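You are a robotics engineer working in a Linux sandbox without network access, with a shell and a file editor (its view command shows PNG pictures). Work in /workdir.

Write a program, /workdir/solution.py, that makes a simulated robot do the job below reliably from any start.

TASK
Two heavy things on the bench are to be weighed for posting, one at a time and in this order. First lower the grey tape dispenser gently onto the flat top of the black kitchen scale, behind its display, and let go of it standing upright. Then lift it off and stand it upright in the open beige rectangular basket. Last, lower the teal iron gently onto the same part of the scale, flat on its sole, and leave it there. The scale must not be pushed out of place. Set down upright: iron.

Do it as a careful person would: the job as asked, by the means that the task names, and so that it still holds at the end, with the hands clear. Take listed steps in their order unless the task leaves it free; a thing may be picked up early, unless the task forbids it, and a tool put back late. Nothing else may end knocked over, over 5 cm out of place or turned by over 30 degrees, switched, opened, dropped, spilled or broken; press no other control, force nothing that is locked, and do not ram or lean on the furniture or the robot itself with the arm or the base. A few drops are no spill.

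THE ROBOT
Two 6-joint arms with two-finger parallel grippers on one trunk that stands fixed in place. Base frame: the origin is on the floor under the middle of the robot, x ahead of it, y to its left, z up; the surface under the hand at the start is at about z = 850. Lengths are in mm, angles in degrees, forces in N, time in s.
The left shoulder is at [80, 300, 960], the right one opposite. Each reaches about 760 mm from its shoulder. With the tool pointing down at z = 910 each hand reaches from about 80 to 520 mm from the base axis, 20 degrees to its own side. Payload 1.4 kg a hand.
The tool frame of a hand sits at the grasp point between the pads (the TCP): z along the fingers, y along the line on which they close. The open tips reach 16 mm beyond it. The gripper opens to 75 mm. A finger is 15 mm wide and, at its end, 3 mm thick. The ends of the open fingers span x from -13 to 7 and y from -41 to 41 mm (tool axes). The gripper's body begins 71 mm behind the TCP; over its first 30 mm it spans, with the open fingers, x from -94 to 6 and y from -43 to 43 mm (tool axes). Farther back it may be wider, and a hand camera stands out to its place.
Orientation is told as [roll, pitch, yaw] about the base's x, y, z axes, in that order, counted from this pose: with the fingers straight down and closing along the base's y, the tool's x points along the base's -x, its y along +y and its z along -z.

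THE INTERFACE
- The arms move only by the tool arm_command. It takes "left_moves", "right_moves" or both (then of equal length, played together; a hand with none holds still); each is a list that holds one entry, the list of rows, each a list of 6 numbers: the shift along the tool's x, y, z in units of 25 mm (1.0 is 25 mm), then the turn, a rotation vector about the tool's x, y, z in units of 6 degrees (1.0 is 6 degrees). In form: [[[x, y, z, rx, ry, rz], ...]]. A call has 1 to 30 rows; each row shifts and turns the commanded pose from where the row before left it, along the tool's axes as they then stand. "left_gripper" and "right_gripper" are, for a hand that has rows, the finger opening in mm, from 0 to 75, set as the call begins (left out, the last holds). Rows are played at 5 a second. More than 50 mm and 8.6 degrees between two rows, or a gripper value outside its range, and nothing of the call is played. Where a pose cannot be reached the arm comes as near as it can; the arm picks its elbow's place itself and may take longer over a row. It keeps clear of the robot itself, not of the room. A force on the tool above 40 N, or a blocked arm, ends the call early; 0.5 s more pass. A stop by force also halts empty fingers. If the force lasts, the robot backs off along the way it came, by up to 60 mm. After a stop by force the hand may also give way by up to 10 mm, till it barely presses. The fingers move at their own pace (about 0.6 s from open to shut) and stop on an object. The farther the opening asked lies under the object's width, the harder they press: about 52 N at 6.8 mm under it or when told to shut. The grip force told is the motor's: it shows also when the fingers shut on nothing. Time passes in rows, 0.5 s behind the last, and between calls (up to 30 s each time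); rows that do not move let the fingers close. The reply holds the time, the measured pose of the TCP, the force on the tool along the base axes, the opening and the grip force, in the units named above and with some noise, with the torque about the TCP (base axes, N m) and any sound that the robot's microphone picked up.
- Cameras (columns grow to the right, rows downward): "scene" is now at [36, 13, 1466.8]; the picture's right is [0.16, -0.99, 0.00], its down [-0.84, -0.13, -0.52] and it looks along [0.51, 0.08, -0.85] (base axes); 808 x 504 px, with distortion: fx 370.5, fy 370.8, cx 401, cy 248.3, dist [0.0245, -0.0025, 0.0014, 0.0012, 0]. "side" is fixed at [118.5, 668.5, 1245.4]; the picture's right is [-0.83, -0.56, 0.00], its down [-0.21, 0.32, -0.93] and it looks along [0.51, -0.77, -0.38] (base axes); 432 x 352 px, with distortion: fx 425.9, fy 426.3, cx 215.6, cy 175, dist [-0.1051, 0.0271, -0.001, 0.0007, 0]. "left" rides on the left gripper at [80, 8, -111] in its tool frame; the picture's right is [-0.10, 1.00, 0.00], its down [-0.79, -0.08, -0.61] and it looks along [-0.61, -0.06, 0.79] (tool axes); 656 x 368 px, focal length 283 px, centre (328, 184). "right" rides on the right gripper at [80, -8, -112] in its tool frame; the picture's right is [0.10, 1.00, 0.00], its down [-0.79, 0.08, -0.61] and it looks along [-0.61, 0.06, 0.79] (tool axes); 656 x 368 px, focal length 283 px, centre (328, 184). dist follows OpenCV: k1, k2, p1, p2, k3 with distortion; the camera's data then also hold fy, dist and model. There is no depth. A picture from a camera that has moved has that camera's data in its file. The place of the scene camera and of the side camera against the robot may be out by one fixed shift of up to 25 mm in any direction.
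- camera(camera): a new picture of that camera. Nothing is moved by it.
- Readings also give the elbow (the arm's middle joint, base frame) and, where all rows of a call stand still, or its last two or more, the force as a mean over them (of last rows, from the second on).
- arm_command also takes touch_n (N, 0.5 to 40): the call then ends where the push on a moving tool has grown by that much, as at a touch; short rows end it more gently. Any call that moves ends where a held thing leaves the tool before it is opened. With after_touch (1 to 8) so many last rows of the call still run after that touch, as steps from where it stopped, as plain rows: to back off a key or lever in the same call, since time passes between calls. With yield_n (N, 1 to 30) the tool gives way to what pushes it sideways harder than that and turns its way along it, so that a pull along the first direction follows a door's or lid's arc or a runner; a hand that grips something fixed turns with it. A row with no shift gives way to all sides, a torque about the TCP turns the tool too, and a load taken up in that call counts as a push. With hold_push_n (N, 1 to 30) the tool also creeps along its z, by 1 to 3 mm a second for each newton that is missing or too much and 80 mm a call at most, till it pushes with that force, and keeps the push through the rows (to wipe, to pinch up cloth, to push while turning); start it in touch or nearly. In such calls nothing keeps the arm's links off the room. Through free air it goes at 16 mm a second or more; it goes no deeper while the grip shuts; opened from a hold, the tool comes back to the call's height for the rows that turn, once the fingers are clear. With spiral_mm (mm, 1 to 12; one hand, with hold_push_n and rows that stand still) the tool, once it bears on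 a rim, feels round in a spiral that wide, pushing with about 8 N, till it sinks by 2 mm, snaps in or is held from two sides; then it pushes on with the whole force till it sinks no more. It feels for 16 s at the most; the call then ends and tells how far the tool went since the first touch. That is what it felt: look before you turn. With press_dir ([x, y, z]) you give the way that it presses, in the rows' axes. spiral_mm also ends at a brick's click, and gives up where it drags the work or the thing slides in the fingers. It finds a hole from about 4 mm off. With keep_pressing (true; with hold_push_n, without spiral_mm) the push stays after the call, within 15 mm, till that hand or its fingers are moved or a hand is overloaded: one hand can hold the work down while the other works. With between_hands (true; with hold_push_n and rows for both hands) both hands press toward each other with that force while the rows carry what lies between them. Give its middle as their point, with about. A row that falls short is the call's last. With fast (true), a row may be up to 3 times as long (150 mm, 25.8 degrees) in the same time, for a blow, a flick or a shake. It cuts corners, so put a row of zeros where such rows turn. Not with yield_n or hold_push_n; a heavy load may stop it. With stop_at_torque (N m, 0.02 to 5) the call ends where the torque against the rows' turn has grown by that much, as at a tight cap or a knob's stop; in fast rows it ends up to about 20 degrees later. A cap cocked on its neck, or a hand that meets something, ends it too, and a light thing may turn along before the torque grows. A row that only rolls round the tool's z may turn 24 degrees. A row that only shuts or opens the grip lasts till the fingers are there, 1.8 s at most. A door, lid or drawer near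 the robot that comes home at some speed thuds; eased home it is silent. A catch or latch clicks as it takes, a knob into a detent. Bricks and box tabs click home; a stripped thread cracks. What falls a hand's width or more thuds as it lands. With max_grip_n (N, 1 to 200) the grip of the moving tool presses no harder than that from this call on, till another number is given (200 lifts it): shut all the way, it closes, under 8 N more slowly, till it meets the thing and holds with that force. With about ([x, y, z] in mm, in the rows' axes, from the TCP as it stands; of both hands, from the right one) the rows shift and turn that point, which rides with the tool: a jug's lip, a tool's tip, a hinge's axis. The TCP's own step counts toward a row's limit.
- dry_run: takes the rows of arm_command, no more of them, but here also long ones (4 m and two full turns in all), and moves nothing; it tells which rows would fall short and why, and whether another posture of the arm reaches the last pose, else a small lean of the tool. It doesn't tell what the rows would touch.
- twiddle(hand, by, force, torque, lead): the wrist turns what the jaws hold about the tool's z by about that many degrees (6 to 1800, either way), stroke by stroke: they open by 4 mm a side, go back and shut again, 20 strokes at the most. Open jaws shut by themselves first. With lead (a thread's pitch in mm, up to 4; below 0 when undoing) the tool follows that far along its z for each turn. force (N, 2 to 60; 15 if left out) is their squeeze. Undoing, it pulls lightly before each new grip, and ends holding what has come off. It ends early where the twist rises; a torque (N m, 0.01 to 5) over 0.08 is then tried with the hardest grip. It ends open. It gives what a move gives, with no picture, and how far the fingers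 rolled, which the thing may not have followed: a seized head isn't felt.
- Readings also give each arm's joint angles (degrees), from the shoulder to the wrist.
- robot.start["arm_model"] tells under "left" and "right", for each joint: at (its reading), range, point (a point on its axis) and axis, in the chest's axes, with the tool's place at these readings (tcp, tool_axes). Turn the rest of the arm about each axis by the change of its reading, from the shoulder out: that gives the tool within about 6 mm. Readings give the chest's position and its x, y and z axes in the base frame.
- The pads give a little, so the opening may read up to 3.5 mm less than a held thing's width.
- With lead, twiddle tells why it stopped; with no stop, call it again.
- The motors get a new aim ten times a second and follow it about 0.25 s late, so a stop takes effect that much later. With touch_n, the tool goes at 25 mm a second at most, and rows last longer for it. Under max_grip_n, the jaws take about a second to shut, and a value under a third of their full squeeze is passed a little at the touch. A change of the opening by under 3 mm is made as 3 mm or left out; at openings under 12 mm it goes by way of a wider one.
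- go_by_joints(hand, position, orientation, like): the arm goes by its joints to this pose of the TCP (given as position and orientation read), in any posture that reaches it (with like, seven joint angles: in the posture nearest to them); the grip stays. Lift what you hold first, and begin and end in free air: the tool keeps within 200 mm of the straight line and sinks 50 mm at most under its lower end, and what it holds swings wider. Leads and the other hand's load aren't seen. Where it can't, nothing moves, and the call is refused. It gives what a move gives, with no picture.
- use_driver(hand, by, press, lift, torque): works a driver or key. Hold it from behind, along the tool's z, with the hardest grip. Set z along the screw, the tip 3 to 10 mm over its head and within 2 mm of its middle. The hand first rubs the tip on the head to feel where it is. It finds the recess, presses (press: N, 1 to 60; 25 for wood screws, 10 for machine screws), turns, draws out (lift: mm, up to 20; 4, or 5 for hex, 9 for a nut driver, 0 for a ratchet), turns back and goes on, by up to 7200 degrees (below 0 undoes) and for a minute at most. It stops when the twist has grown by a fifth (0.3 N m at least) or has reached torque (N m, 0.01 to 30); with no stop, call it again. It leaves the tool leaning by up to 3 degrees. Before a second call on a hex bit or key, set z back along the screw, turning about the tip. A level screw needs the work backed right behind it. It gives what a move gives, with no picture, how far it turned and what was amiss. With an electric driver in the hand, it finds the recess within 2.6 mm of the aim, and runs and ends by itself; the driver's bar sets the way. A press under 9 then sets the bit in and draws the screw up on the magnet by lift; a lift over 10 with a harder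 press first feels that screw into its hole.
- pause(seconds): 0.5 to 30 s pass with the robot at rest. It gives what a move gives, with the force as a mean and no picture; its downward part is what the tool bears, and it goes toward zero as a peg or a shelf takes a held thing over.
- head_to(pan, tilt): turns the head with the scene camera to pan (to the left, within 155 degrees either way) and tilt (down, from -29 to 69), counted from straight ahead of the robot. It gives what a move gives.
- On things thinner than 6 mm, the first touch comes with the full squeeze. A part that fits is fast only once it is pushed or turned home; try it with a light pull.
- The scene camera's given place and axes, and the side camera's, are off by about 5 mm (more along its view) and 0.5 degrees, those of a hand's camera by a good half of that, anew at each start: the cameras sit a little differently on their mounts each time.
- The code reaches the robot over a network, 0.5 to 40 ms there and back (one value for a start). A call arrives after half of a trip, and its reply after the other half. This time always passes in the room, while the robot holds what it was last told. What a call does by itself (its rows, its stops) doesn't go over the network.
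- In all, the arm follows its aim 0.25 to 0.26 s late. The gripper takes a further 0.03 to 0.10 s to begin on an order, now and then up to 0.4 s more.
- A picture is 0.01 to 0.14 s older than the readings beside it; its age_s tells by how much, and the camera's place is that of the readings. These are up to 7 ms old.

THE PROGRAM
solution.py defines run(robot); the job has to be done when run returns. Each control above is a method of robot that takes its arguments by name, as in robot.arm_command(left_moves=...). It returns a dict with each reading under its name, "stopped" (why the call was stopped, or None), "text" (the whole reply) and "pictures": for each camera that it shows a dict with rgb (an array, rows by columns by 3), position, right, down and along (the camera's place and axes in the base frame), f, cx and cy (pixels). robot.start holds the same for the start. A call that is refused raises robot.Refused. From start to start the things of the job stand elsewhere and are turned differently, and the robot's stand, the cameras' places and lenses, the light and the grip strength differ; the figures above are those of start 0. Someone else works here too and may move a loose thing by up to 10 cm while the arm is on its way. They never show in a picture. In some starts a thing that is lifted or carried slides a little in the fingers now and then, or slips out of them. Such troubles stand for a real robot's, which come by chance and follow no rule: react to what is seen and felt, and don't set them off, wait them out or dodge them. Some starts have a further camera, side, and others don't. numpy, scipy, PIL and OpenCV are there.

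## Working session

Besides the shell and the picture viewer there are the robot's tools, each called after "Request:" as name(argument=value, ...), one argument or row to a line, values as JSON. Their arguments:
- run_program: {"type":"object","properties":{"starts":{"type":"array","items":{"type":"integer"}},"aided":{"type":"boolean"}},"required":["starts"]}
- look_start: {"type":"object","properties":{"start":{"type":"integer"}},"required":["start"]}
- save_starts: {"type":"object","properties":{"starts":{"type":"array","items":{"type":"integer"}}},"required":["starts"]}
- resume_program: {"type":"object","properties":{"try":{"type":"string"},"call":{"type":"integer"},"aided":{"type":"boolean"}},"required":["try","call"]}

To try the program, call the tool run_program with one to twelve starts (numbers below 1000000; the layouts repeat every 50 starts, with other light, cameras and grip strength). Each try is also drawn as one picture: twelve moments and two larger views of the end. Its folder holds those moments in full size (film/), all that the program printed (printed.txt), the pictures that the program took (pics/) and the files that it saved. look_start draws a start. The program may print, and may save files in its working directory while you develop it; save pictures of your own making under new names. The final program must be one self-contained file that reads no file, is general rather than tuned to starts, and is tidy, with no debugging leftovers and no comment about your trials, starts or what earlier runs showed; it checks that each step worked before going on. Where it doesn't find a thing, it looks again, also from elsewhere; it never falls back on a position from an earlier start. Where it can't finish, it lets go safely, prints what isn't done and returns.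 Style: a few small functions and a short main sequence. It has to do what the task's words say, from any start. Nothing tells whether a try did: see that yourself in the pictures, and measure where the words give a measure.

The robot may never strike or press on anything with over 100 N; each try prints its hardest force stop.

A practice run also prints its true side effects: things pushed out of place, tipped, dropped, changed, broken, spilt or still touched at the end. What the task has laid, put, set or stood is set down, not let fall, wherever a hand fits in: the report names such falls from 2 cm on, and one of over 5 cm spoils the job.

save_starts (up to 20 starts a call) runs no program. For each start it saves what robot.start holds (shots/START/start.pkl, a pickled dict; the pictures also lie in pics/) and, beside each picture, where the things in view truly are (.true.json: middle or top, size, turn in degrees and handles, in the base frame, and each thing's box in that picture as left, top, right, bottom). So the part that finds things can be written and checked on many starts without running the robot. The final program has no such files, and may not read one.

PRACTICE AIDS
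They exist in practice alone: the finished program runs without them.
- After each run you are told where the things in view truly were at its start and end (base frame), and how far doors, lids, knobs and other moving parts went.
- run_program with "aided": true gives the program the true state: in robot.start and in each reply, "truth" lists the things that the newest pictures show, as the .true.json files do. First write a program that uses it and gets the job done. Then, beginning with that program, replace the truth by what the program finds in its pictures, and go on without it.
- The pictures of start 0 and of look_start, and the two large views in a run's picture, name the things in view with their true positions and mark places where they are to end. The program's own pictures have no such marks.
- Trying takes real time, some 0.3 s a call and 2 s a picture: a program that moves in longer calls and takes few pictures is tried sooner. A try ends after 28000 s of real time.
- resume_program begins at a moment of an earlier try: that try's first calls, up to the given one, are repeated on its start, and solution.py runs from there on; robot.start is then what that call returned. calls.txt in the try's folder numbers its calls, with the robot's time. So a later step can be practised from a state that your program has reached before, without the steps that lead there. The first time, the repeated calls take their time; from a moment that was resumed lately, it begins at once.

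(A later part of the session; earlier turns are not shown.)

```bash
cd /workdir && cat src/geo.py src/shapes.py src/room.py
```

```text
import cv2
import numpy as np
from scipy import ndimage
from scipy.linalg import block_diag
from scipy.spatial import ConvexHull
from scipy.spatial.transform import Rotation

inv = np.linalg.inv
DOWN = np.diag([-1.0, 1.0, -1.0, 1.0])


def shift(x=0.0, y=0.0, z=0.0):
    """Translation as a 4x4 pose; arrays give a stack of poses."""
    xyz = np.stack(np.broadcast_arrays(x, y, z), -1)
    T = np.tile(np.eye(4), xyz.shape[:-1] + (1, 1))
    T[..., :3, 3] = xyz
    return T


def turn(axis, degrees):
    """Rotation about 'x', 'y' or 'z' as a 4x4 pose; an array gives a stack of poses."""
    a = np.radians(degrees)
    i, j = {'x': (1, 2), 'y': (2, 0), 'z': (0, 1)}[axis]
    T = np.tile(np.eye(4), np.shape(a) + (1, 1))
    T[..., i, i] = T[..., j, j] = np.cos(a)
    T[..., j, i], T[..., i, j] = np.sin(a), -np.sin(a)
    return T


def frame(position, rotvec):
    T = shift(*position)
    T[:3, :3] = Rotation.from_rotvec(rotvec).as_matrix()
    return T


def rotvec(T):
    return Rotation.from_matrix(T[:3, :3]).as_rotvec()


def standing(x, y, z, yaw):
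    return shift(x, y, z) @ turn('z', yaw)


def yaw_of(T):
    return np.degrees(np.arctan2(T[..., 1, 0], T[..., 0, 0]))


def lean_of(T):
    return np.degrees(np.arccos(np.clip(T[..., 2, 2], -1, 1)))


def wrap(degrees, period=360):
    return (degrees + period / 2) % period - period / 2


def apply(T, points):
    return np.asarray(points, float) @ np.swapaxes(T[..., :3, :3], -1, -2) + T[..., None, :3, 3]


def gap(A, B):
    """Distance (mm) and angle (degrees) between two poses."""
    return np.linalg.norm(A[:3, 3] - B[:3, 3]), np.degrees(np.linalg.norm(rotvec(inv(A) @ B)))


def blend(A, B, share):
    T = A @ frame((0, 0, 0), share * rotvec(inv(A) @ B))
    T[:3, 3] = A[:3, 3] + share * (B[:3, 3] - A[:3, 3])
    return T


def offset(A, B):
    """The shift (mm) and the turn (rad) about its own place that take the pose B to A."""
    return np.r_[A[:3, 3] - B[:3, 3], rotvec(A @ inv(B))]


def displaced(T, change):
    return frame(T[:3, 3] + change[:3], change[3:]) @ shift(*-T[:3, 3]) @ T


def lever(A, B):
    """Turns a small shift and turn at the pose A into those at the pose B that rides with it."""
    matrix = np.eye(6)
    matrix[:3, 3:] = np.cross(np.eye(3), B[:3, 3] - A[:3, 3]).T
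    return matrix


def spread(mm, degrees):
    """Covariance of a pose."""
    return np.diag(np.r_[np.broadcast_to(mm, 3), np.radians(np.broadcast_to(degrees, 3))] ** 2)


def grid(*axes):
    return [a.ravel() for a in np.meshgrid(*axes, indexing='ij')]


# ---------------------------------------------------------------- arm geometry

BASES = {'left': np.array([60.0, 300.0, 960.0]), 'right': np.array([60.0, -300.0, 960.0])}
SHOULDER, UPPER_ARM, FOREARM, WRIST, HAND, HAND_OFFSET, ELBOW_BEND = 20.0, 264.0, 252.2, 74.0, 166.3, 44.0, 13.76
JOINT_LOW = np.array([-120, -88, 0, -88, -88, -118])
JOINT_HIGH = np.array([120, 118, 175, 88, 88, 118])


def link_frames(side, q):
    """Frames at the six joints and at the TCP."""
    steps = [shift(*BASES[side]) @ turn('z', q[0]), shift(SHOULDER) @ turn('y', q[1]),
             shift(z=UPPER_ARM) @ turn('y', q[2] - ELBOW_BEND), shift(z=FOREARM) @ turn('y', q[3] + ELBOW_BEND),
             shift(z=WRIST) @ turn('x', -q[4]), turn('z', q[5]), shift(HAND_OFFSET, 0, HAND)]
    frames = [steps[0]]
    for step in steps[1:]:
        frames.append(frames[-1] @ step)
    return frames


def jacobian(side, q):
    """TCP motion (mm, rad) per radian of each joint."""
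    frames = link_frames(side, q)
    axes = np.array([F[:3, i] for F, i in zip(frames, (2, 1, 1, 1, 0, 2))]) * [[1], [1], [1], [1], [-1], [1]]
    levers = frames[-1][:3, 3] - np.array([F[:3, 3] for F in frames[:6]])
    return np.hstack([np.cross(axes, levers), axes]).T


def tool_at(side, q):
    return link_frames(side, q)[-1]


def joints_for(side, T):
    """Joint angles for a TCP pose (or a stack of them), and the mm of stretch that the arm has left."""
    x, y, z = (T[..., :3, i] for i in range(3))
    w = T[..., :3, 3] - HAND * z - HAND_OFFSET * x - BASES[side]
    azimuth = np.arctan2(w[..., 1], w[..., 0])
    c, s = np.cos(azimuth), np.sin(azimuth)
    pitch = np.arctan2(z[..., 0] * c + z[..., 1] * s, z[..., 2]) % (2 * np.pi)
    out = np.hypot(w[..., 0], w[..., 1]) - SHOULDER - WRIST * np.sin(pitch)
    up = w[..., 2] - WRIST * np.cos(pitch)
    span = np.hypot(out, up)
    elbow = np.arccos(np.clip((span ** 2 - UPPER_ARM ** 2 - FOREARM ** 2) / (2 * UPPER_ARM * FOREARM), -1, 1))
    shoulder = np.arctan2(out, up) - np.arctan2(FOREARM * np.sin(elbow), UPPER_ARM + FOREARM * np.cos(elbow))
    elbow = elbow + np.radians(ELBOW_BEND)
    swing = np.arcsin(np.clip(z[..., 1] * c - z[..., 0] * s, -1, 1))
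    across = np.stack([-np.cos(pitch) * c, -np.cos(pitch) * s, np.sin(pitch)], -1)
    roll = np.arctan2((y * across).sum(-1), -(x * across).sum(-1))
    q = np.stack([azimuth, shoulder, elbow, pitch - shoulder - elbow, swing, roll], -1)
    return np.degrees(q), UPPER_ARM + FOREARM - span


def ease(side, T):
    """How far a TCP pose is inside the arm's reach: the least of spare stretch (mm) and spare joint travel (degrees)."""
    q, stretch = joints_for(side, T)
    return np.minimum(stretch, np.minimum(q - JOINT_LOW, JOINT_HIGH - q).min(-1))
from geo import *
# ---------------------------------------------------------------- shapes of the things


class Part:
    """A convex piece of one colour."""

    def __init__(self, colour, points):
        points = np.array(points, float)
        hull = ConvexHull(points)
        self.colour = colour
        self.points = points[hull.vertices]
        self.planes = np.unique(hull.equations.round(5), axis=0)


def box(xs, ys, zs):
    return [(x, y, z) for x in xs for y in ys for z in zs]


def slab(profile, ys):
    return [(x, y, z) for x, z in profile for y in ys]


def disc(x, z, radius, corners):
    a = np.arange(corners) * 2 * np.pi / corners
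    return list(zip(x + radius * np.cos(a), z + radius * np.sin(a)))


def rounded(half_x, half_y, radius, zs):
    return [(sx * (half_x - radius + radius * np.cos(a)), sy * (half_y - radius + radius * np.sin(a)), z)
            for sx in (1, -1) for sy in (1, -1) for a in np.linspace(0, np.pi / 2, 5) for z in zs]


def ball(centre, radius):
    k = np.arange(60) + 0.5
    z = 1 - k / 30
    ring = np.sqrt(1 - z * z)
    return list(np.array(centre) + radius * np.c_[ring * np.cos(k * 2.4), ring * np.sin(k * 2.4), z])


def dispenser_parts():
    """Origin under its middle, x toward the end with the roll."""
    cheek = ([(-74, 1), (-74, 52), (-63, 52), (-49, 33), (-49, 1)], [(-74, 1), (-74, 31), (28, 31), (28, 1)],
             [(-14, 1), (-14, 31), (28, 47), (44, 47), (74, 25), (74, 1)])
    grey = [slab(piece, ys) for piece in cheek for ys in ((20, 28.4), (-28.4, -20))]
    grey += [box((-74, 74), (-28, 28), (1, 14)), box((-74, -58), (-20, 20), (1, 55)), box((66, 74), (-28, 28), (1, 20))]
    tape = [slab(disc(28, 38, 34, 20), (-9.8, 9.8)), slab([(-68, 56), (-68, 55.5), (23, 71.5), (23, 71)], (-9.8, 9.8))]
    return ([Part('grey', p) for p in grey] + [Part('tape', p) for p in tape]
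            + [Part('black', slab(disc(28, 38, 16.3, 12), (-23.3, 23.3)))])


def iron_parts():
    """Origin under its middle, x toward the heel."""
    skirt = [(-143, 1, 11), (-110, 16, 11), (-70, 30, 11), (-20, 42, 11), (40, 52, 11), (90, 57, 11), (139, 58, 11)]
    back = [(-125, 2, 46), (-105, 5, 60), (-67, 9, 74), (-20, 17, 76), (40, 33, 70), (90, 36, 69), (139, 45, 62)]
    handle = [(-80, 0, 50), (-59, 0, 116), (-40, 0, 129), (87, 0, 129), (120, 0, 108), (127, 0, 50)]
    knobs = [(15, 0, 20, (74, 82)), (-39, 8, 5.5, (138, 148.5)), (-39, -8, 5.5, (138, 148.5))]
    return ([Part('teal', [(x, s * y, z) for x, y, z in skirt + back for s in (1, -1)])]
            + [Part('handle', ball(a, 16) + ball(b, 16)) for a, b in zip(handle, handle[1:])]
            + [Part('deep', [(*p, z) for p in disc(x, y, r, 14) for z in zs]) for x, y, r, zs in knobs])


def finger_parts(opening):
    """Both fingers and the rail that they run on, in tool axes."""
    h = opening / 2
    finger = [(7, h, 16), (-11, h, 12), (7, h + 3, 16), (-11, h + 3, 12), (7, h, -71), (-50, h, -71), (-50, h + 23, -71),
              (7, h + 23, -71), (7, h + 23, -60)]
    return [Part('finger', np.array(finger) * [1, s, 1]) for s in (1, -1)] + [Part('finger', box((-94, 8), (-45, 45), (-101, -69)))]


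def fingertip_parts(opening):
    h = opening / 2
    tip = [(4.9, h, 16), (4.9, h + 2.7, 16), (-6.6, h, 15), (7, h + 6.6, -14), (-30.8, h, -14), (7, h, -14), (-42.8, h, -44), (7, h, -44)]
    return [Part('finger', np.array(tip) * [1, s, 1]) for s in (1, -1)]


SHAPES = {'scale': [Part('plate', rounded(110, 85, 18.8, (15.5, 18))), Part('display', box((-98.4, -73.6), (-31.4, 31.4), (17, 18.8)))],
          'iron': iron_parts(), 'dispenser': dispenser_parts(), 'basket': [Part('beige', rounded(100, 85, 10, (0, 70)))]}
from shapes import *
# ---------------------------------------------------------------- clearances

BENCH, PAN, PAN_MIDDLE, FLOOR, RIM = 850.0, 18.0, 18.0, 6.0, 70.0
BASKET_INSIDE = np.array([94.0, 79.0])


def along_lines(lines, spacing):
    """Points along polylines and along their mirror images in y."""
    points = np.concatenate([np.linspace(a, b, int(np.linalg.norm(np.subtract(a, b)) / spacing) + 2)
                             for line in lines for a, b in zip(line, line[1:])])
    return np.vstack([points, points * [1, -1, 1]])


OPEN_FINGERS = along_lines([[(7, 37, -71), (7, 37, 16), (7, 41, 16), (7, 60, -60)], [(-11, 39, 12), (-50, 60, -71)]], 7)
GRIPPER_BODY = along_lines([[(7, 0, -71), (7, 45, -71), (-94, 45, -71), (-94, 0, -71)], [(-94, 45, -71), (-80, 45, -170), (7, 45, -140)],
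                            [(7, 25, -100), (97, 29, -98), (111, 29, -116), (78, 29, -142)], [(97, 0, -98), (111, 0, -116)]], 22)
HAND_POINTS = np.vstack([OPEN_FINGERS, GRIPPER_BODY])
FOOTPRINTS = {'dispenser': along_lines([[(-75, 0, 0), (-75, 29, 0), (75, 29, 0), (75, 0, 0)]], 7),
              'iron': along_lines([[(-143, 0, 0), (-70, 30, 0), (40, 52, 0), (142, 58, 0), (142, 0, 0)]], 7)}
SOLIDS = {'dispenser': [Part('', box((-75, 75), (-29, 29), (0, 72)))],
          'scale': [Part('', box((-110, 110), (-85, 85), (-20, PAN)))],
          'display': [Part('', box((-110, -73), (-66, 33), (0, 40)))],
          'basket': [Part('', box((s * 94, s * 100), (-85, 85), (-20, RIM))) for s in (1, -1)]
          + [Part('', box((-100, 100), (s * 79, s * 85), (-20, RIM))) for s in (1, -1)],
          'iron': [SHAPES['iron'][0], Part('', box((-5, 35), (-20, 20), (74, 82))), Part('', box((-46, -33), (-14, 14), (138, 149))),
                   Part('', box((-55, 103), (-16, 16), (113, 145))),
                   Part('', slab([(-96, 50), (-64, 50), (-40, 113), (-40, 145), (-72, 126)], (-16, 16))),
                   Part('', slab([(111, 50), (143, 50), (136, 116), (95, 145), (87, 113)], (-16, 16)))]}


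def clearance(points, places):
    """The least distance (mm) of each set of points from the things at `places`."""
    least = np.full(points.shape[:-2], 100.0)
    for name, T in places.items():
        local = apply(inv(T), points)
        for part in SOLIDS[name]:
            near = ((local > part.points.min(0) - 50) & (local < part.points.max(0) + 50)).all(-1)
            distance = np.full(near.shape, 100.0)
            distance[near] = (local[near] @ part.planes[:, :3].T + part.planes[:, 3]).max(1)
            least = np.minimum(least, distance.min(-1))
    return least


def without(places, *names):
    return {name: T for name, T in places.items() if name not in names}


def peril(spare, scale):
    """About 1 at a limit, falling toward 0 with room to spare."""
    return np.exp(np.minimum(-spare / scale, 5))


def hand_risk(side, T, places, on_scale=False):
    """Risk of an open hand at each of the poses T, from the end of the arm's reach and from things near it."""
    risk = np.array(peril(ease(side, T) + 2, 3))
    near = risk < 3
    body, fingers = apply(T[near], GRIPPER_BODY), apply(T[near], OPEN_FINGERS)
    risk[near] += (peril(np.minimum(clearance(body, places), body[..., 2].min(-1) - BENCH), 4)
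                   + peril(clearance(fingers, without(places, 'scale') if on_scale else places) + 2, 4))
    return risk
```

```bash
cd /workdir && cat src/plan.py src/arm.py
```

```text
from room import *
# ---------------------------------------------------------------- planning


def dispenser_grips():
    """Tool poses in the dispenser's frame, and their risks: the shallower a grip, the less it forgives a slide."""
    cutter_side = [(2, 22, tilt, .02) for tilt in range(-30, 41, 10)] + [(8, 25, 47, .03), (16, 31, 53, .07), (26, 38, 58, .16)]
    roll_side = ([(10, 23, tilt, .02) for tilt in range(-30, 41, 10)]
                 + [(16, 27, 47, .03), (22, 32, 53, .07), (30, 38, 57, .14), (34, 43, 60, .26), (36, 63, 66, .5)])
    x, z, tilt, risk, flip = np.array([(*g, 0) for g in cutter_side] + [(*g, 180) for g in roll_side]).T
    return shift(x, 0, z) @ turn('z', flip) @ turn('y', -tilt) @ DOWN, risk


def iron_grips():
    """Tool poses round the handle, right over the iron's weight and a little past the handle's axis."""
    roll, pitch, flip = grid(np.arange(-49, 50, 7), np.arange(-48, 49, 8), [0, 180])
    G = shift(14, 0, 129) @ turn('x', roll) @ turn('y', pitch) @ turn('z', flip) @ DOWN @ shift(x=6, z=6)
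    own = np.minimum(clearance(apply(G, GRIPPER_BODY), {'iron': np.eye(4)}), clearance(apply(G, OPEN_FINGERS), {'iron': np.eye(4)}))
    return G, peril(own, 4) + .1 * (roll / 45) ** 2 + .05 * (pitch / 45) ** 2


CARRY_HEIGHTS = {None: 40, 'scale': 40, 'basket': RIM + 16}
GRIPS = {'dispenser': dispenser_grips(), 'iron': iron_grips()}


def scale_spots(name, places):
    """Poses on the middle of the pan, clear of the display and of the other things."""
    spots = places['scale'] @ standing(PAN_MIDDLE, 0, PAN, np.arange(0, 360, 5))
    others = dict(without(places, name, 'scale'), display=places['scale'])
    lengthwise = (inv(places['scale']) @ spots)[:, 0, 0] ** 2
    return spots, peril(clearance(apply(spots @ shift(z=12), FOOTPRINTS[name]), others), 4) + .3 * lengthwise * (name == 'iron')


def basket_spots(name, places):
    """Poses on the basket's floor, clear of its walls."""
    x, y, yaw = grid(np.arange(-16, 17, 4), np.arange(-42, 43, 6), np.arange(0, 360, 6))
    spots = standing(x, y, FLOOR, yaw)
    spare = (BASKET_INSIDE - np.abs(apply(spots, FOOTPRINTS[name])[..., :2])).min((1, 2))
    return places['basket'] @ spots[spare > 2], peril(spare[spare > 2] + 1, 4)


def bench_spots(name, places):
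    """Poses near the present one, turned any way, no nearer to the bench's edge than it or the scale."""
    T = places[name]
    x, y, yaw = grid([0, 35, 70], [-30, 0, 30], np.arange(0, 360, 10))
    spots = standing(T[0, 3] + x, T[1, 3] + y, BENCH, yaw)
    feet = apply(spots @ shift(z=9), FOOTPRINTS[name])
    edge = min(apply(T, FOOTPRINTS[name])[:, 0].min(), places['scale'][0, 3] - 150)
    return spots, peril(clearance(feet, without(places, name)), 8) + peril(feet[..., 0].min(1) - edge + 12, 4) + np.hypot(x, y) / 5000


SPOTS = {'scale': scale_spots, 'basket': basket_spots, None: bench_spots}


def lifted(side, T, height, leans=(0,)):
    """The tool poses T raised by `height`, with the fingers lifted by the least of `leans` that brings them well into reach."""
    options = np.array([shift(z=height + .7 * lean) @ T @ turn('y', -lean) for lean in leans])
    best = np.minimum(ease(side, options), 5).argmax(0)
    return np.take_along_axis(options, best[None, ..., None, None], 0)[0]


def spot_risks(side, name, grips, spots, places, support):
    """Risk of each grip (rows) at each spot (columns), also just above it."""
    T = spots @ grips[:, None]
    above = lifted(side, T, BENCH + CARRY_HEIGHTS[support] - spots[:, 2, 3], (0, 4, 8) if support == 'basket' else (0,))
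    return hand_risk(side, T, without(places, name), support == 'scale') + peril(ease(side, above) + 2, 3)


def between(A, B, share):
    """Upright poses on the way from A to B."""
    place = A[:3, 3] + np.array(share)[..., None] * (B[..., :3, 3] - A[:3, 3])
    return standing(*place.T, yaw_of(A) + share * wrap(yaw_of(B) - yaw_of(A)))


def best_route(side, name, places, stops):
    """Total risk, and the grip and the spot for the first leg, of the safest way through `stops` with a new grip at each."""
    grips, grip_risk = GRIPS[name]
    arrive = None
    for support, spots, spot_risk in reversed(stops):
        risks = spot_risks(side, name, grips, spots, places, support)
        onward = 0 if arrive is None else (risks + arrive.min(1, keepdims=True)).min(0)
        arrive = risks + spot_risk + onward + grip_risk[:, None]
    total = arrive + spot_risks(side, name, grips, places[name][None], places, support_at(places[name], places))
    total += np.abs(wrap(yaw_of(spots) - yaw_of(places[name]))) / 3000
    for share in (.25, .5, .75):
        total += peril(ease(side, shift(z=30) @ between(places[name], spots, share) @ grips[:, None]) + 6, 3)
    g, s = np.unravel_index(total.argmin(), total.shape)
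    return total[g, s], grips[g], spots[s]


def standoff(side, T, back, places):
    """A pose about `back` mm behind T, looking at it, that the arm reaches with room to spare."""
    lean, swing, nearer = grid(np.arange(-32, 41, 8), [0, -15, 15, -30, 30] if back > 100 else [0], [0, .15, .3])
    poses = shift(*T[:3, 3]) @ turn('z', swing) @ shift(*-T[:3, 3]) @ T @ turn('y', -lean) @ shift(z=back * (nearer - 1))
    points = apply(poses, HAND_POINTS)
    room = np.minimum(clearance(points, places), points[..., 2].min(-1) - BENCH)
    return poses[np.argmin(peril(ease(side, poses), 3) + peril(room, 9) + (abs(lean) + 2 * abs(swing)) / 250 + nearer / 2)]


def carry_way(side, name, grip, begin, end, places):
    """Tool poses that take a thing from over `begin` to over `end`: upright, and no higher than what it has to pass."""
    level = between(begin, end, np.linspace(0, 1, 13))
    level[:, 2, 3] = BENCH
    heights = np.arange(CARRY_HEIGHTS['scale'], 240, 4)
    room = clearance(apply(shift(z=heights)[:, None] @ level, np.vstack([FOOTPRINTS[name], apply(grip, HAND_POINTS)])), places)
    ends = [CARRY_HEIGHTS[support_at(T, places)] for T in (begin, end)]
    margin = min(12, *(room[np.searchsorted(heights, z), i] - 3 for z, i in zip(ends, (0, -1))))
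    z = heights[(room > margin).argmax(0)] + 4
    z[[0, -1]] = ends
    return lifted(side, shift(z=ndimage.maximum_filter1d(z, 3)) @ level @ grip, 0, range(0, 15, 2))


def basket_entry(side, grip, spot):
    """Tool poses that dip the near end of the dispenser into the basket first, and then the far end."""
    height, pitch, ahead = np.array([(12, 10, 6), (-8, 10, 6), (-10, 10, -2), (-24, 4, -2)]).T
    far = np.sign(grip[0, 2])
    poses = spot @ shift(far * (ahead - 75), 0, RIM - FLOOR + height) @ turn('y', -far * pitch) @ shift(far * 75) @ grip
    return lifted(side, poses, 0, range(0, 7, 2))


def support_at(T, places):
    """'scale' or 'basket' if the place of T is over one of them, else None."""
    over = [name for name in ('scale', 'basket') if name in places and (np.abs((inv(places[name]) @ T)[:2, 3]) < (100, 85)).all()]
    return over[0] if over else None
from track import *
# ---------------------------------------------------------------- moving an arm

STIFFNESS = np.array([80, 80, 80, 10, 10, 10]) * 1000.0
FRICTION = np.array([.2, .45, .4, .4, .4, .3])
WEIGHTS = {'dispenser': (6.1, (0, 0, 22)), 'iron': (12.6, (15, 0, 50))}
NO_LOAD = np.zeros(4)


class Trouble(Exception):
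    """A step did not work; the message says how."""


def tool_reading(reply, side):
    angles = Rotation.from_euler('xyz', reply[side + '_orientation'], degrees=True)
    return frame(reply[side + '_position'], angles.as_rotvec()) @ DOWN


def paced(poses, step):
    """The poses for each row of each call that goes through `poses`, starting and ending softly, by about `step` mm a row."""
    gaps = np.array([gap(A, B) for A, B in zip(poses, poses[1:])])
    marks = np.r_[0, np.cumsum((gaps / (step, 1 + step / 7)).max(1) + 1e-6)]
    calls = int(marks[-1] / 17) + 1
    time = np.linspace(0, 1, int(1.4 * marks[-1] / calls) + 6)[1:]
    shares = np.r_[time - np.sin(2 * np.pi * time) / (2 * np.pi), 1]
    indices = np.interp((np.arange(calls)[:, None] + shares) * marks[-1] / calls, marks, np.arange(len(poses))) - 1e-9
    return [[blend(poses[int(i)], poses[int(i) + 1], i % 1) for i in call] for call in indices]


class Arm:
    """An arm with soft joints. Its rows lead the wanted pose by what load and friction will take away."""

    def __init__(self, robot, side, tracker):
        self.robot, self.side, self.tracker = robot, side, tracker
        self.read(robot.start)
        self.aim = tool_at(side, self.joints)
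        self.mount = inv(self.aim) @ View(robot.start['pictures'][side]).told
        self.load, self.grip, self.woods = NO_LOAD, None, []

    def read(self, reply):
        self.joints = joints_for(self.side, tool_reading(reply, self.side))[0]
        self.opening = reply[self.side + '_width']
        short = any('reach' in key for key in reply)
        if reply['stopped'] or short:
            self.aim = tool_at(self.side, self.joints)
            raise Trouble(reply['stopped'] or 'the arm fell short')

    @property
    def pose(self):
        """Where the tool is believed to be."""
        return self.tracker.true_tool(self.side, self.joints)

    def sag(self, q, load):
        """Degrees that each joint gives under a load: a weight (N) and its moment arm times that weight (tool axes)."""
        moment = np.cross(tool_at(self.side, q)[:3, :3] @ load[1:], (0, 0, 1))
        return np.degrees(jacobian(self.side, q).T @ np.r_[0, 0, load[0], moment] / STIFFNESS)

    def command(self, aims, **options):
        rows = []
        for aim in aims:
            origin, pieces = self.aim, int(max(np.array(gap(self.aim, aim)) / (49, 8.4))) + 1
            for piece in range(1, pieces + 1):
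                step = inv(self.aim) @ blend(origin, aim, piece / pieces)
                rows.append(np.r_[step[:3, 3] / 25, np.degrees(rotvec(step)) / 6].tolist())
                self.aim = self.aim @ step
        for first in range(0, len(rows), 30):
            self.read(self.robot.arm_command(**{self.side + '_moves': [rows[first:first + 30]]}, **options))

    def follow(self, poses, load):
        """One row for each wanted pose, while the load changes over to `load`."""
        last = self.joints
        lead = joints_for(self.side, self.aim)[0] - last - self.sag(last, self.load)
        aims = []
        for share, T in zip(np.arange(1, len(poses) + 1) / len(poses), poses):
            q = joints_for(self.side, T)[0] - np.degrees(self.tracker.errors[self.side])
            lead = np.clip(lead + 2 * (q - last), np.minimum(lead, -FRICTION), np.maximum(lead, FRICTION))
            aim, last = q + lead + self.sag(q, self.load + share * (load - self.load)), q
            aims.append(tool_at(self.side, np.clip(aim, np.maximum(JOINT_LOW, [-999, -999, ELBOW_BEND + 6, -999, -999, -999]), JOINT_HIGH)))
        self.load = load
        self.command(aims)

    def move(self, *poses, step):
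        for call in paced([self.pose, *poses], step):
            self.follow(call, self.load)

    def reach(self, *poses, step):
        """Move, and make up for what the arm falls behind."""
        self.move(*poses, step=step)
        for _ in range(2):
            if max(np.array(gap(self.pose, poses[-1])) / (1.5, 1)) > 1:
                self.move(poses[-1], step=step)

    def bear(self, load):
        """Take up a load, or hand it over to a support, without moving."""
        self.follow([self.pose] * 4, load)

    def relax(self):
        """Stop pushing on whatever the tool touches."""
        self.load = NO_LOAD
        self.command([blend(self.aim, tool_at(self.side, self.joints), share) for share in (.3, .7, 1)])

    def fingers(self, opening):
        self.command([self.aim] * 3, **{self.side + '_gripper': opening})

    def travel(self, T):
        """Take the empty hand to T by its joints, in an arc over the things on the bench."""
        begin, end = joints_for(self.side, self.pose)[0], joints_for(self.side, T)[0]
        shares = np.linspace(0, 1, 13)[1:, None]
        ways = [np.array([tool_at(self.side, q) for q in begin + shares * (end - begin) - np.sin(np.pi * shares).clip(0) ** .7 * [0, lift, 0, 0, 0, 0]])
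                for lift in (0, 8, 16, 24, 32)]
        room = [min(45, clearance(apply(way[:-1], HAND_POINTS), self.tracker.places).min()) for way in ways]
        self.move(*ways[int(np.argmax(room))], step=40)

    def go_by_joints(self, T):
        """Also makes sure of the commanded pose, which the rows only change."""
        angles = Rotation.from_matrix((T @ DOWN)[:3, :3]).as_euler('xyz', degrees=True)
        self.aim = T
        self.read(self.robot.go_by_joints(hand=self.side, position=T[:3, 3].tolist(), orientation=angles.tolist()))

    def look(self):
        """A picture from the hand's camera, with the fingers masked."""
        view = View(self.robot.camera(camera=self.side)['pictures'][self.side], self.woods)
        self.joints = view.joints = joints_for(self.side, view.told @ inv(self.mount))[0]
        view.camera = self.side
        view.hide(finger_parts(self.opening), view.told @ inv(self.mount), 8)
        view.robot_mask = view.hidden.copy()
        self.tracker.loosen(self.side, JOINT_PLAY)
        return view

    def parts(self):
        """The arm's shape in the base frame."""
        frames = link_frames(self.side, self.joints)
        links = [ball(A[:3, 3], 55) + ball(B[:3, 3], 48) for A, B in zip(frames[1:4], frames[2:5])]
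        hand = np.vstack([apply(self.pose, GRIPPER_BODY), ball(frames[4][:3, 3], 45)])
        return [Part('', points) for points in links + [hand] + [apply(self.pose, part.points) for part in finger_parts(self.opening)]]
```

```bash
cd /workdir && cat src/track.py src/job.py
```

```text
from see import *
# ---------------------------------------------------------------- keeping track

JOINT_DOUBT = np.diag(np.radians([.6, .9, .5, 1.2, 1.0, 2.0]) ** 2)
JOINT_PLAY = np.diag(np.radians([.12, .2, .2, .5, .5, .7]) ** 2)
ERROR_DOUBTS = {'scene camera': spread(13, .6), 'left camera': spread((1.6, 2, 3), .3), 'right camera': spread((1.6, 2, 3), .3),
                'left': JOINT_DOUBT, 'right': JOINT_DOUBT}


class Tracker:
    """A Kalman filter over the poses of the things, the errors of the cameras' mounts and those of the arms' joints."""

    def __init__(self):
        self.places = {}
        self.errors = {key: np.zeros(6) for key in ERROR_DOUBTS}
        self.slots = {key: slice(6 * i, 6 * i + 6) for i, key in enumerate([*ERROR_DOUBTS, *SHAPES])}
        self.doubt = block_diag(*ERROR_DOUBTS.values(), np.zeros((6 * len(SHAPES),) * 2))

    def loosen(self, key, doubt):
        self.doubt[self.slots[key], self.slots[key]] += doubt

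    def put(self, name, T, doubt):
        self.places[name] = T
        self.doubt[self.slots[name]] = self.doubt[:, self.slots[name]] = 0
        self.loosen(name, doubt)

    def true_tool(self, side, q):
        return tool_at(side, q + np.degrees(self.errors[side]))

    def correct(self, view):
        """Give the view the pose that its camera is believed to have."""
        view.pose = view.told @ frame(*np.split(self.errors[view.camera + ' camera'], 2))
        if view.camera in BASES:
            view.pose = self.true_tool(view.camera, view.joints) @ inv(tool_at(view.camera, view.joints)) @ view.pose

    def mask(self, view, name):
        """Hide what is in front of a thing: the robot, and the nearer parts of the other things."""
        self.correct(view)
        view.hidden = view.robot_mask.copy()

        def distance(T, part):
            return np.linalg.norm(apply(T, part.points).mean(0) - view.pose[:3, 3])
        own = np.inf if name == 'scale' or name not in self.places else distance(self.places[name], SOLIDS[name][0])
        for other, T in without(self.places, name, 'scale').items():
            view.hide([p for p in (SOLIDS if other == 'basket' else SHAPES)[other] if distance(T, p) < own], T, 3)

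    def sensitivity(self, view, T, name):
        """How the seen pose T of a thing (or of the fingers, with no name) depends on the filter's state."""
        H = np.zeros((6, len(self.doubt)))
        H[:, self.slots[view.camera + ' camera']] = -lever(view.pose, T) @ block_diag(view.pose[:3, :3], view.pose[:3, :3])
        if name:
            H[:, self.slots[name]] = np.eye(6)
        if name and view.camera in BASES:
            H[:, self.slots[view.camera]] = -lever(tool_at(view.camera, view.joints), T) @ jacobian(view.camera, view.joints)
        return H

    def weigh(self, view, parts, T, name):
        """Fit a thing near its believed pose T and, if it is there, learn from that. Returns the share of matched outline."""
        H = self.sensitivity(view, T, name)
        ray = np.r_[T[:3, 3] - view.pose[:3, 3], 0, 0, 0]
        doubt = H @ self.doubt @ H.T + spread(.003 * np.linalg.norm(ray) + .4, .6) + np.outer(ray, ray) * .007 ** 2
        starts = [None] + ([slide(view, parts, T, 45, 1)[0]] if np.trace(doubt[:3, :3]) > 12 ** 2 else [])
        found, left, matched, count = max((fit(view, parts, T, doubt, start) for start in starts), key=lambda result: result[2])
        change = offset(found, T)
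        self.debug = (name, matched, count, change, change @ inv(doubt) @ change, found)  # DEBUG
        if count < 25 or matched < .25 or change @ inv(doubt) @ change > 30:
            return 0.0
        gain = self.doubt @ H.T @ inv(doubt)
        self.doubt -= gain @ (doubt - left) @ gain.T
        for key in self.errors:
            self.errors[key] += gain[self.slots[key]] @ change
        for key in self.places:
            self.places[key] = displaced(self.places[key], gain[self.slots[key]] @ change)
        return matched

    def observe(self, view, name):
        self.mask(view, name)
        return self.weigh(view, SHAPES[name], self.places[name], name)

    def observe_fingers(self, view, opening):
        """The fingertips' place in the picture tells how the hand's camera sits."""
        self.correct(view)
        view.hidden = np.zeros_like(view.robot_mask)
        view.hidden[205:] = 1
        return self.weigh(view, fingertip_parts(opening), self.true_tool(view.camera, view.joints), None)

    def observe_held(self, view, name, grip):
        """How a thing sits in the hand, which it may have slid down in since it had the pose `grip` in the thing's frame."""
        self.correct(view)
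        view.hidden = view.robot_mask.copy()
        tool = self.true_tool(view.camera, view.joints)
        ride = lever(tool, tool @ inv(grip))
        fits = [fit(view, SHAPES[name], shift(z=-drop) @ tool @ inv(grip), ride @ spread(3.5, 3) @ ride.T) for drop in range(0, 37, 9)]
        scores = [matched * (count > 25) - .01 * i for i, (_, _, matched, count) in enumerate(fits)]
        T = fits[np.argmax(scores)][0] if max(scores) > .2 else tool @ inv(grip)
        self.debug = (name, max(scores), fits[np.argmax(scores)][3], offset(T, tool @ inv(grip)), np.argmax(scores), T)  # DEBUG
        self.put(name, T, 0)
        return inv(T) @ tool

    def level(self, x, y):
        """The height of what a thing at this place stands on."""
        return BENCH + {'scale': PAN, 'basket': FLOOR, None: 0}[support_at(shift(x, y), self.places)]

    def discover(self, view, name):
        """Search a whole scene picture for a thing; returns whether it was found."""
        self.correct(view)
        view.hidden = view.robot_mask.copy()
        T, score = search(view, SHAPES[name], self.level if name in FOOTPRINTS else lambda x, y: BENCH)
        self.debug = (name, score, T)  # DEBUG
        if score < .6:
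            return False
        self.put(name, T, spread((30, 30, .3), (.2, .2, 6)))
        self.observe(view, name)
        self.loosen(name, spread((9, 9, 0), (0, 0, 4)) * (name == 'basket'))
        return True

    def find(self, view, name):
        """Look for a thing near its last place, then everywhere; returns whether it was found."""
        if name in self.places:
            self.loosen(name, spread((4, 4, 0), (0, 0, 3)))
            if self.observe(view, name) > .33:
                return True
        return self.discover(view, name)
from arm import *
# ---------------------------------------------------------------- the job

PARKING = {side: standing(250, 520 * sign, 1080, 50 * sign) @ turn('y', -20) @ DOWN for side, sign in (('left', 1), ('right', -1))}
HEAD_POSES = ((-5, 50), (15, 42), (-28, 55))


def park(arm):
    """Rise straight out from between the things, and go aside."""
    x, y, z = arm.pose[:3, 3]
    if z < 1050:
        arm.move(*(lifted(arm.side, arm.pose, height - z, range(0, 41, 5)) for height in (max(z, 1000), 1050)), step=20)
    arm.travel(PARKING[arm.side])
    arm.go_by_joints(PARKING[arm.side])


def scene_view(arms):
    arm = arms['left']
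    view = View(arm.robot.camera(camera='scene')['pictures']['scene'])
    view.camera = 'scene'
    arm.tracker.correct(view)
    view.hide([part for arm in arms.values() for part in arm.parts()], np.eye(4), 5)
    view.robot_mask = view.hidden.copy()
    return view


def survey(arms, names):
    """Find the things anew with the head's camera."""
    robot, tracker = arms['left'].robot, arms['left'].tracker
    for pan, tilt in HEAD_POSES:
        robot.head_to(pan=pan, tilt=tilt)
        view = scene_view(arms)
        names = [name for name in names if not tracker.find(view, name)]
        note('survey', tracker)  # DEBUG
        if not names:
            return
    raise Trouble(f'the {names[0]} was not found')


def examine(arm, name):
    """Look with the empty hand; the things around the named one show how the hand truly stands."""
    view, tracker = arm.look(), arm.tracker
    tracker.observe_fingers(view, arm.opening)
    for other in without(tracker.places, name):
        tracker.observe(view, other)
    matched = tracker.observe(view, name)
    note('examine ' + name, tracker, arm, view)  # DEBUG
    if not matched:
        raise Trouble(f'the {name} is not where it was')


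def check_hold(arm, name):
    """Look at how the thing sits in the hand, and at what is around it."""
    if arm.opening < 10:
        raise Trouble(f'the {name} is not in the hand')
    view, tracker = arm.look(), arm.tracker
    before = arm.grip  # DEBUG
    arm.grip = tracker.observe_held(view, name, arm.grip)
    debug = tracker.debug  # DEBUG
    for other in without(tracker.places, name):
        tracker.observe(view, other)
    tracker.put(name, arm.pose @ inv(arm.grip), 0)
    tracker.debug = debug  # DEBUG
    note('held ' + name, tracker, arm, view, before)  # DEBUG


def take(arm, name, grip):
    """Close in on a thing, looking twice, grip it and lift it a little; returns where it stood."""
    places = arm.tracker.places
    arm.travel(standoff(arm.side, places[name] @ grip, 130, places))
    examine(arm, name)
    arm.move(standoff(arm.side, places[name] @ grip, 60, places), step=20)
    examine(arm, name)
    origin = places[name]
    arm.reach(origin @ grip @ shift(z=-25), origin @ grip, step=10)
    arm.grip = inv(origin) @ arm.pose
    arm.fingers(0)
    check_hold(arm, name)
    return origin


def carry(arm, name, begin, end):
    """Lift the held thing from over `begin` and take it over `end`."""
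    places, (weight, centre) = arm.tracker.places, WEIGHTS[name]
    arm.bear(weight * np.r_[1, apply(inv(arm.grip), [centre])[0]])
    arm.move(carry_way(arm.side, name, arm.grip, begin, end, without(places, name))[0], step=12)
    check_hold(arm, name)
    way = carry_way(arm.side, name, arm.grip, begin, end, without(places, name))
    if support_at(end, places) == 'basket':
        way = [*way[:-1], basket_entry(arm.side, arm.grip, end)[0]]
    arm.move(*way, step=25)
    note('over', arm.tracker, arm, goal=way[-1])  # DEBUG
    check_hold(arm, name)


def enter_basket(arm, name, spot):
    """Bring the held thing down past the rim; if it comes down on the rim, lift it, look and try again."""
    for _ in range(3):
        way = basket_entry(arm.side, arm.grip, arm.tracker.places['basket'] @ spot)
        arm.reach(way[0], step=8)
        note('above', arm.tracker, arm, goal=way[0])  # DEBUG
        arm.move(*way[1:], step=7)
        note('in', arm.tracker, arm, goal=way[-1])  # DEBUG
        if arm.pose[2, 3] < way[-1][2, 3] + 8:
            return
        arm.move(way[0], step=8)
        check_hold(arm, name)
    raise Trouble(f'the {name} does not go into the basket')


def set_down(arm, T):
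    """Lower the tool toward the pose T till the support stops it, and hand the weight over."""
    arm.move(shift(z=10) @ T, step=10)
    note('near', arm.tracker, arm, goal=shift(z=10) @ T)  # DEBUG
    for depth in range(6, 40, 8):
        arm.move(shift(z=-depth) @ T, step=4)
        if arm.pose[2, 3] > T[2, 3] - depth + 3:
            break
    note('touch', arm.tracker, arm, goal=T)  # DEBUG
    arm.relax()
    note('relax', arm.tracker, arm, goal=T)  # DEBUG


def let_go(arm, name):
    """Open the hand and draw it back."""
    tracker, T = arm.tracker, arm.pose
    if arm.grip is not None:
        left = T @ inv(arm.grip)
        tracker.put(name, standing(*left[:2, 3], tracker.level(*left[:2, 3]), yaw_of(left)), spread((5, 5, .5), (.3, .3, 3)))
    arm.fingers(75)
    arm.grip, T = None, arm.pose
    arm.move(shift(z=6) @ T @ shift(z=-20), shift(z=15) @ standoff(arm.side, T, 60, tracker.places), standoff(arm.side, T, 130, tracker.places), step=15)


def move_thing(arm, name, grip, support, spot):
    """Take a thing and stand it on a spot of the support (or of the bench), following the support if it is seen anew."""
    places = arm.tracker.places
    spot = inv(places.get(support, np.eye(4))) @ spot
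    origin = take(arm, name, grip)
    carry(arm, name, origin, places.get(support, np.eye(4)) @ spot)
    if support == 'basket':
        enter_basket(arm, name, spot)
    set_down(arm, places.get(support, np.eye(4)) @ spot @ arm.grip)
    let_go(arm, name)


def plan_leg(arm, name, supports):
    """The grip, the support and the spot for the next move; a thing that stands awkwardly is first turned on the bench."""
    places = arm.tracker.places

    def route(*supports):
        return best_route(arm.side, name, places, [(support, *SPOTS[support](name, places)) for support in supports])
    risk, grip, spot = route(*supports)
    if risk > 1.2 and name == 'dispenser' and not support_at(places[name], places):
        detour = route(None, *supports)
        if detour[0] < risk - .3:
            print('PLAN turn', round(risk, 2), round(detour[0], 2), detour[1][:3, 3], round(180 - lean_of(detour[1])))  # DEBUG
            return detour[1], None, detour[2]
    if supports[0] == 'basket':
        for back in (200, 130):
            arm.travel(standoff(arm.side, shift(z=20) @ spot @ grip, back, places))
            examine(arm, 'basket')
        risk, grip, spot = route(*supports)
    local = inv(places[supports[0]]) @ spot  # DEBUG
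    print('PLAN', name, supports, round(risk, 2), grip[:3, 3], round(180 - lean_of(grip)), 'spot', local[:2, 3], round(yaw_of(local)))  # DEBUG
    return grip, supports[0], spot


def recover(arms, arm, name):
    """Set down what is still in the hand, clear the view and look at everything anew."""
    if arm.grip is not None and arm.opening > 10:
        height = (arm.pose @ inv(arm.grip))[2, 3] - BENCH
        for _ in range(int(height / 10) + 2):
            T = shift(z=-10) @ arm.pose
            arm.move(T, step=4)
            if arm.pose[2, 3] > T[2, 3] + 5:
                break
    arm.relax()
    let_go(arm, name)
    park(arm)
    survey(arms, ['scale', 'basket', name])


def stands_well(name, support, places):
    local = inv(places[support]) @ places[name]
    return support_at(places[name], places) == support and (support == 'basket' or np.hypot(local[0, 3] - PAN_MIDDLE, local[1, 3]) < 25)


def bring(arms, arm, name, supports):
    """Stand a thing on the first of the supports, so that it can go on to the others."""
    for _ in range(10):
        reached = False
        try:
            grip, support, spot = plan_leg(arm, name, supports)
            move_thing(arm, name, grip, support, spot)
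            reached = support == supports[0]
            examine(arm, name)
        except Trouble as trouble:
            print(f'Trouble: {trouble}.')
            recover(arms, arm, name)
        if reached and stands_well(name, supports[0], arm.tracker.places):
            return
    raise Trouble(f'the {name} could not be stood on the {supports[0]}')


def run(robot):
    tracker = Tracker()
    arms = {side: Arm(robot, side, tracker) for side in BASES}
    for arm in arms.values():
        park(arm)
    survey(arms, ['scale', 'basket', 'iron', 'dispenser'])
    bring(arms, arms['left'], 'dispenser', ['scale', 'basket'])
    bring(arms, arms['left'], 'dispenser', ['basket'])
    park(arms['left'])
    bring(arms, arms['right'], 'iron', ['scale'])
    park(arms['right'])
```

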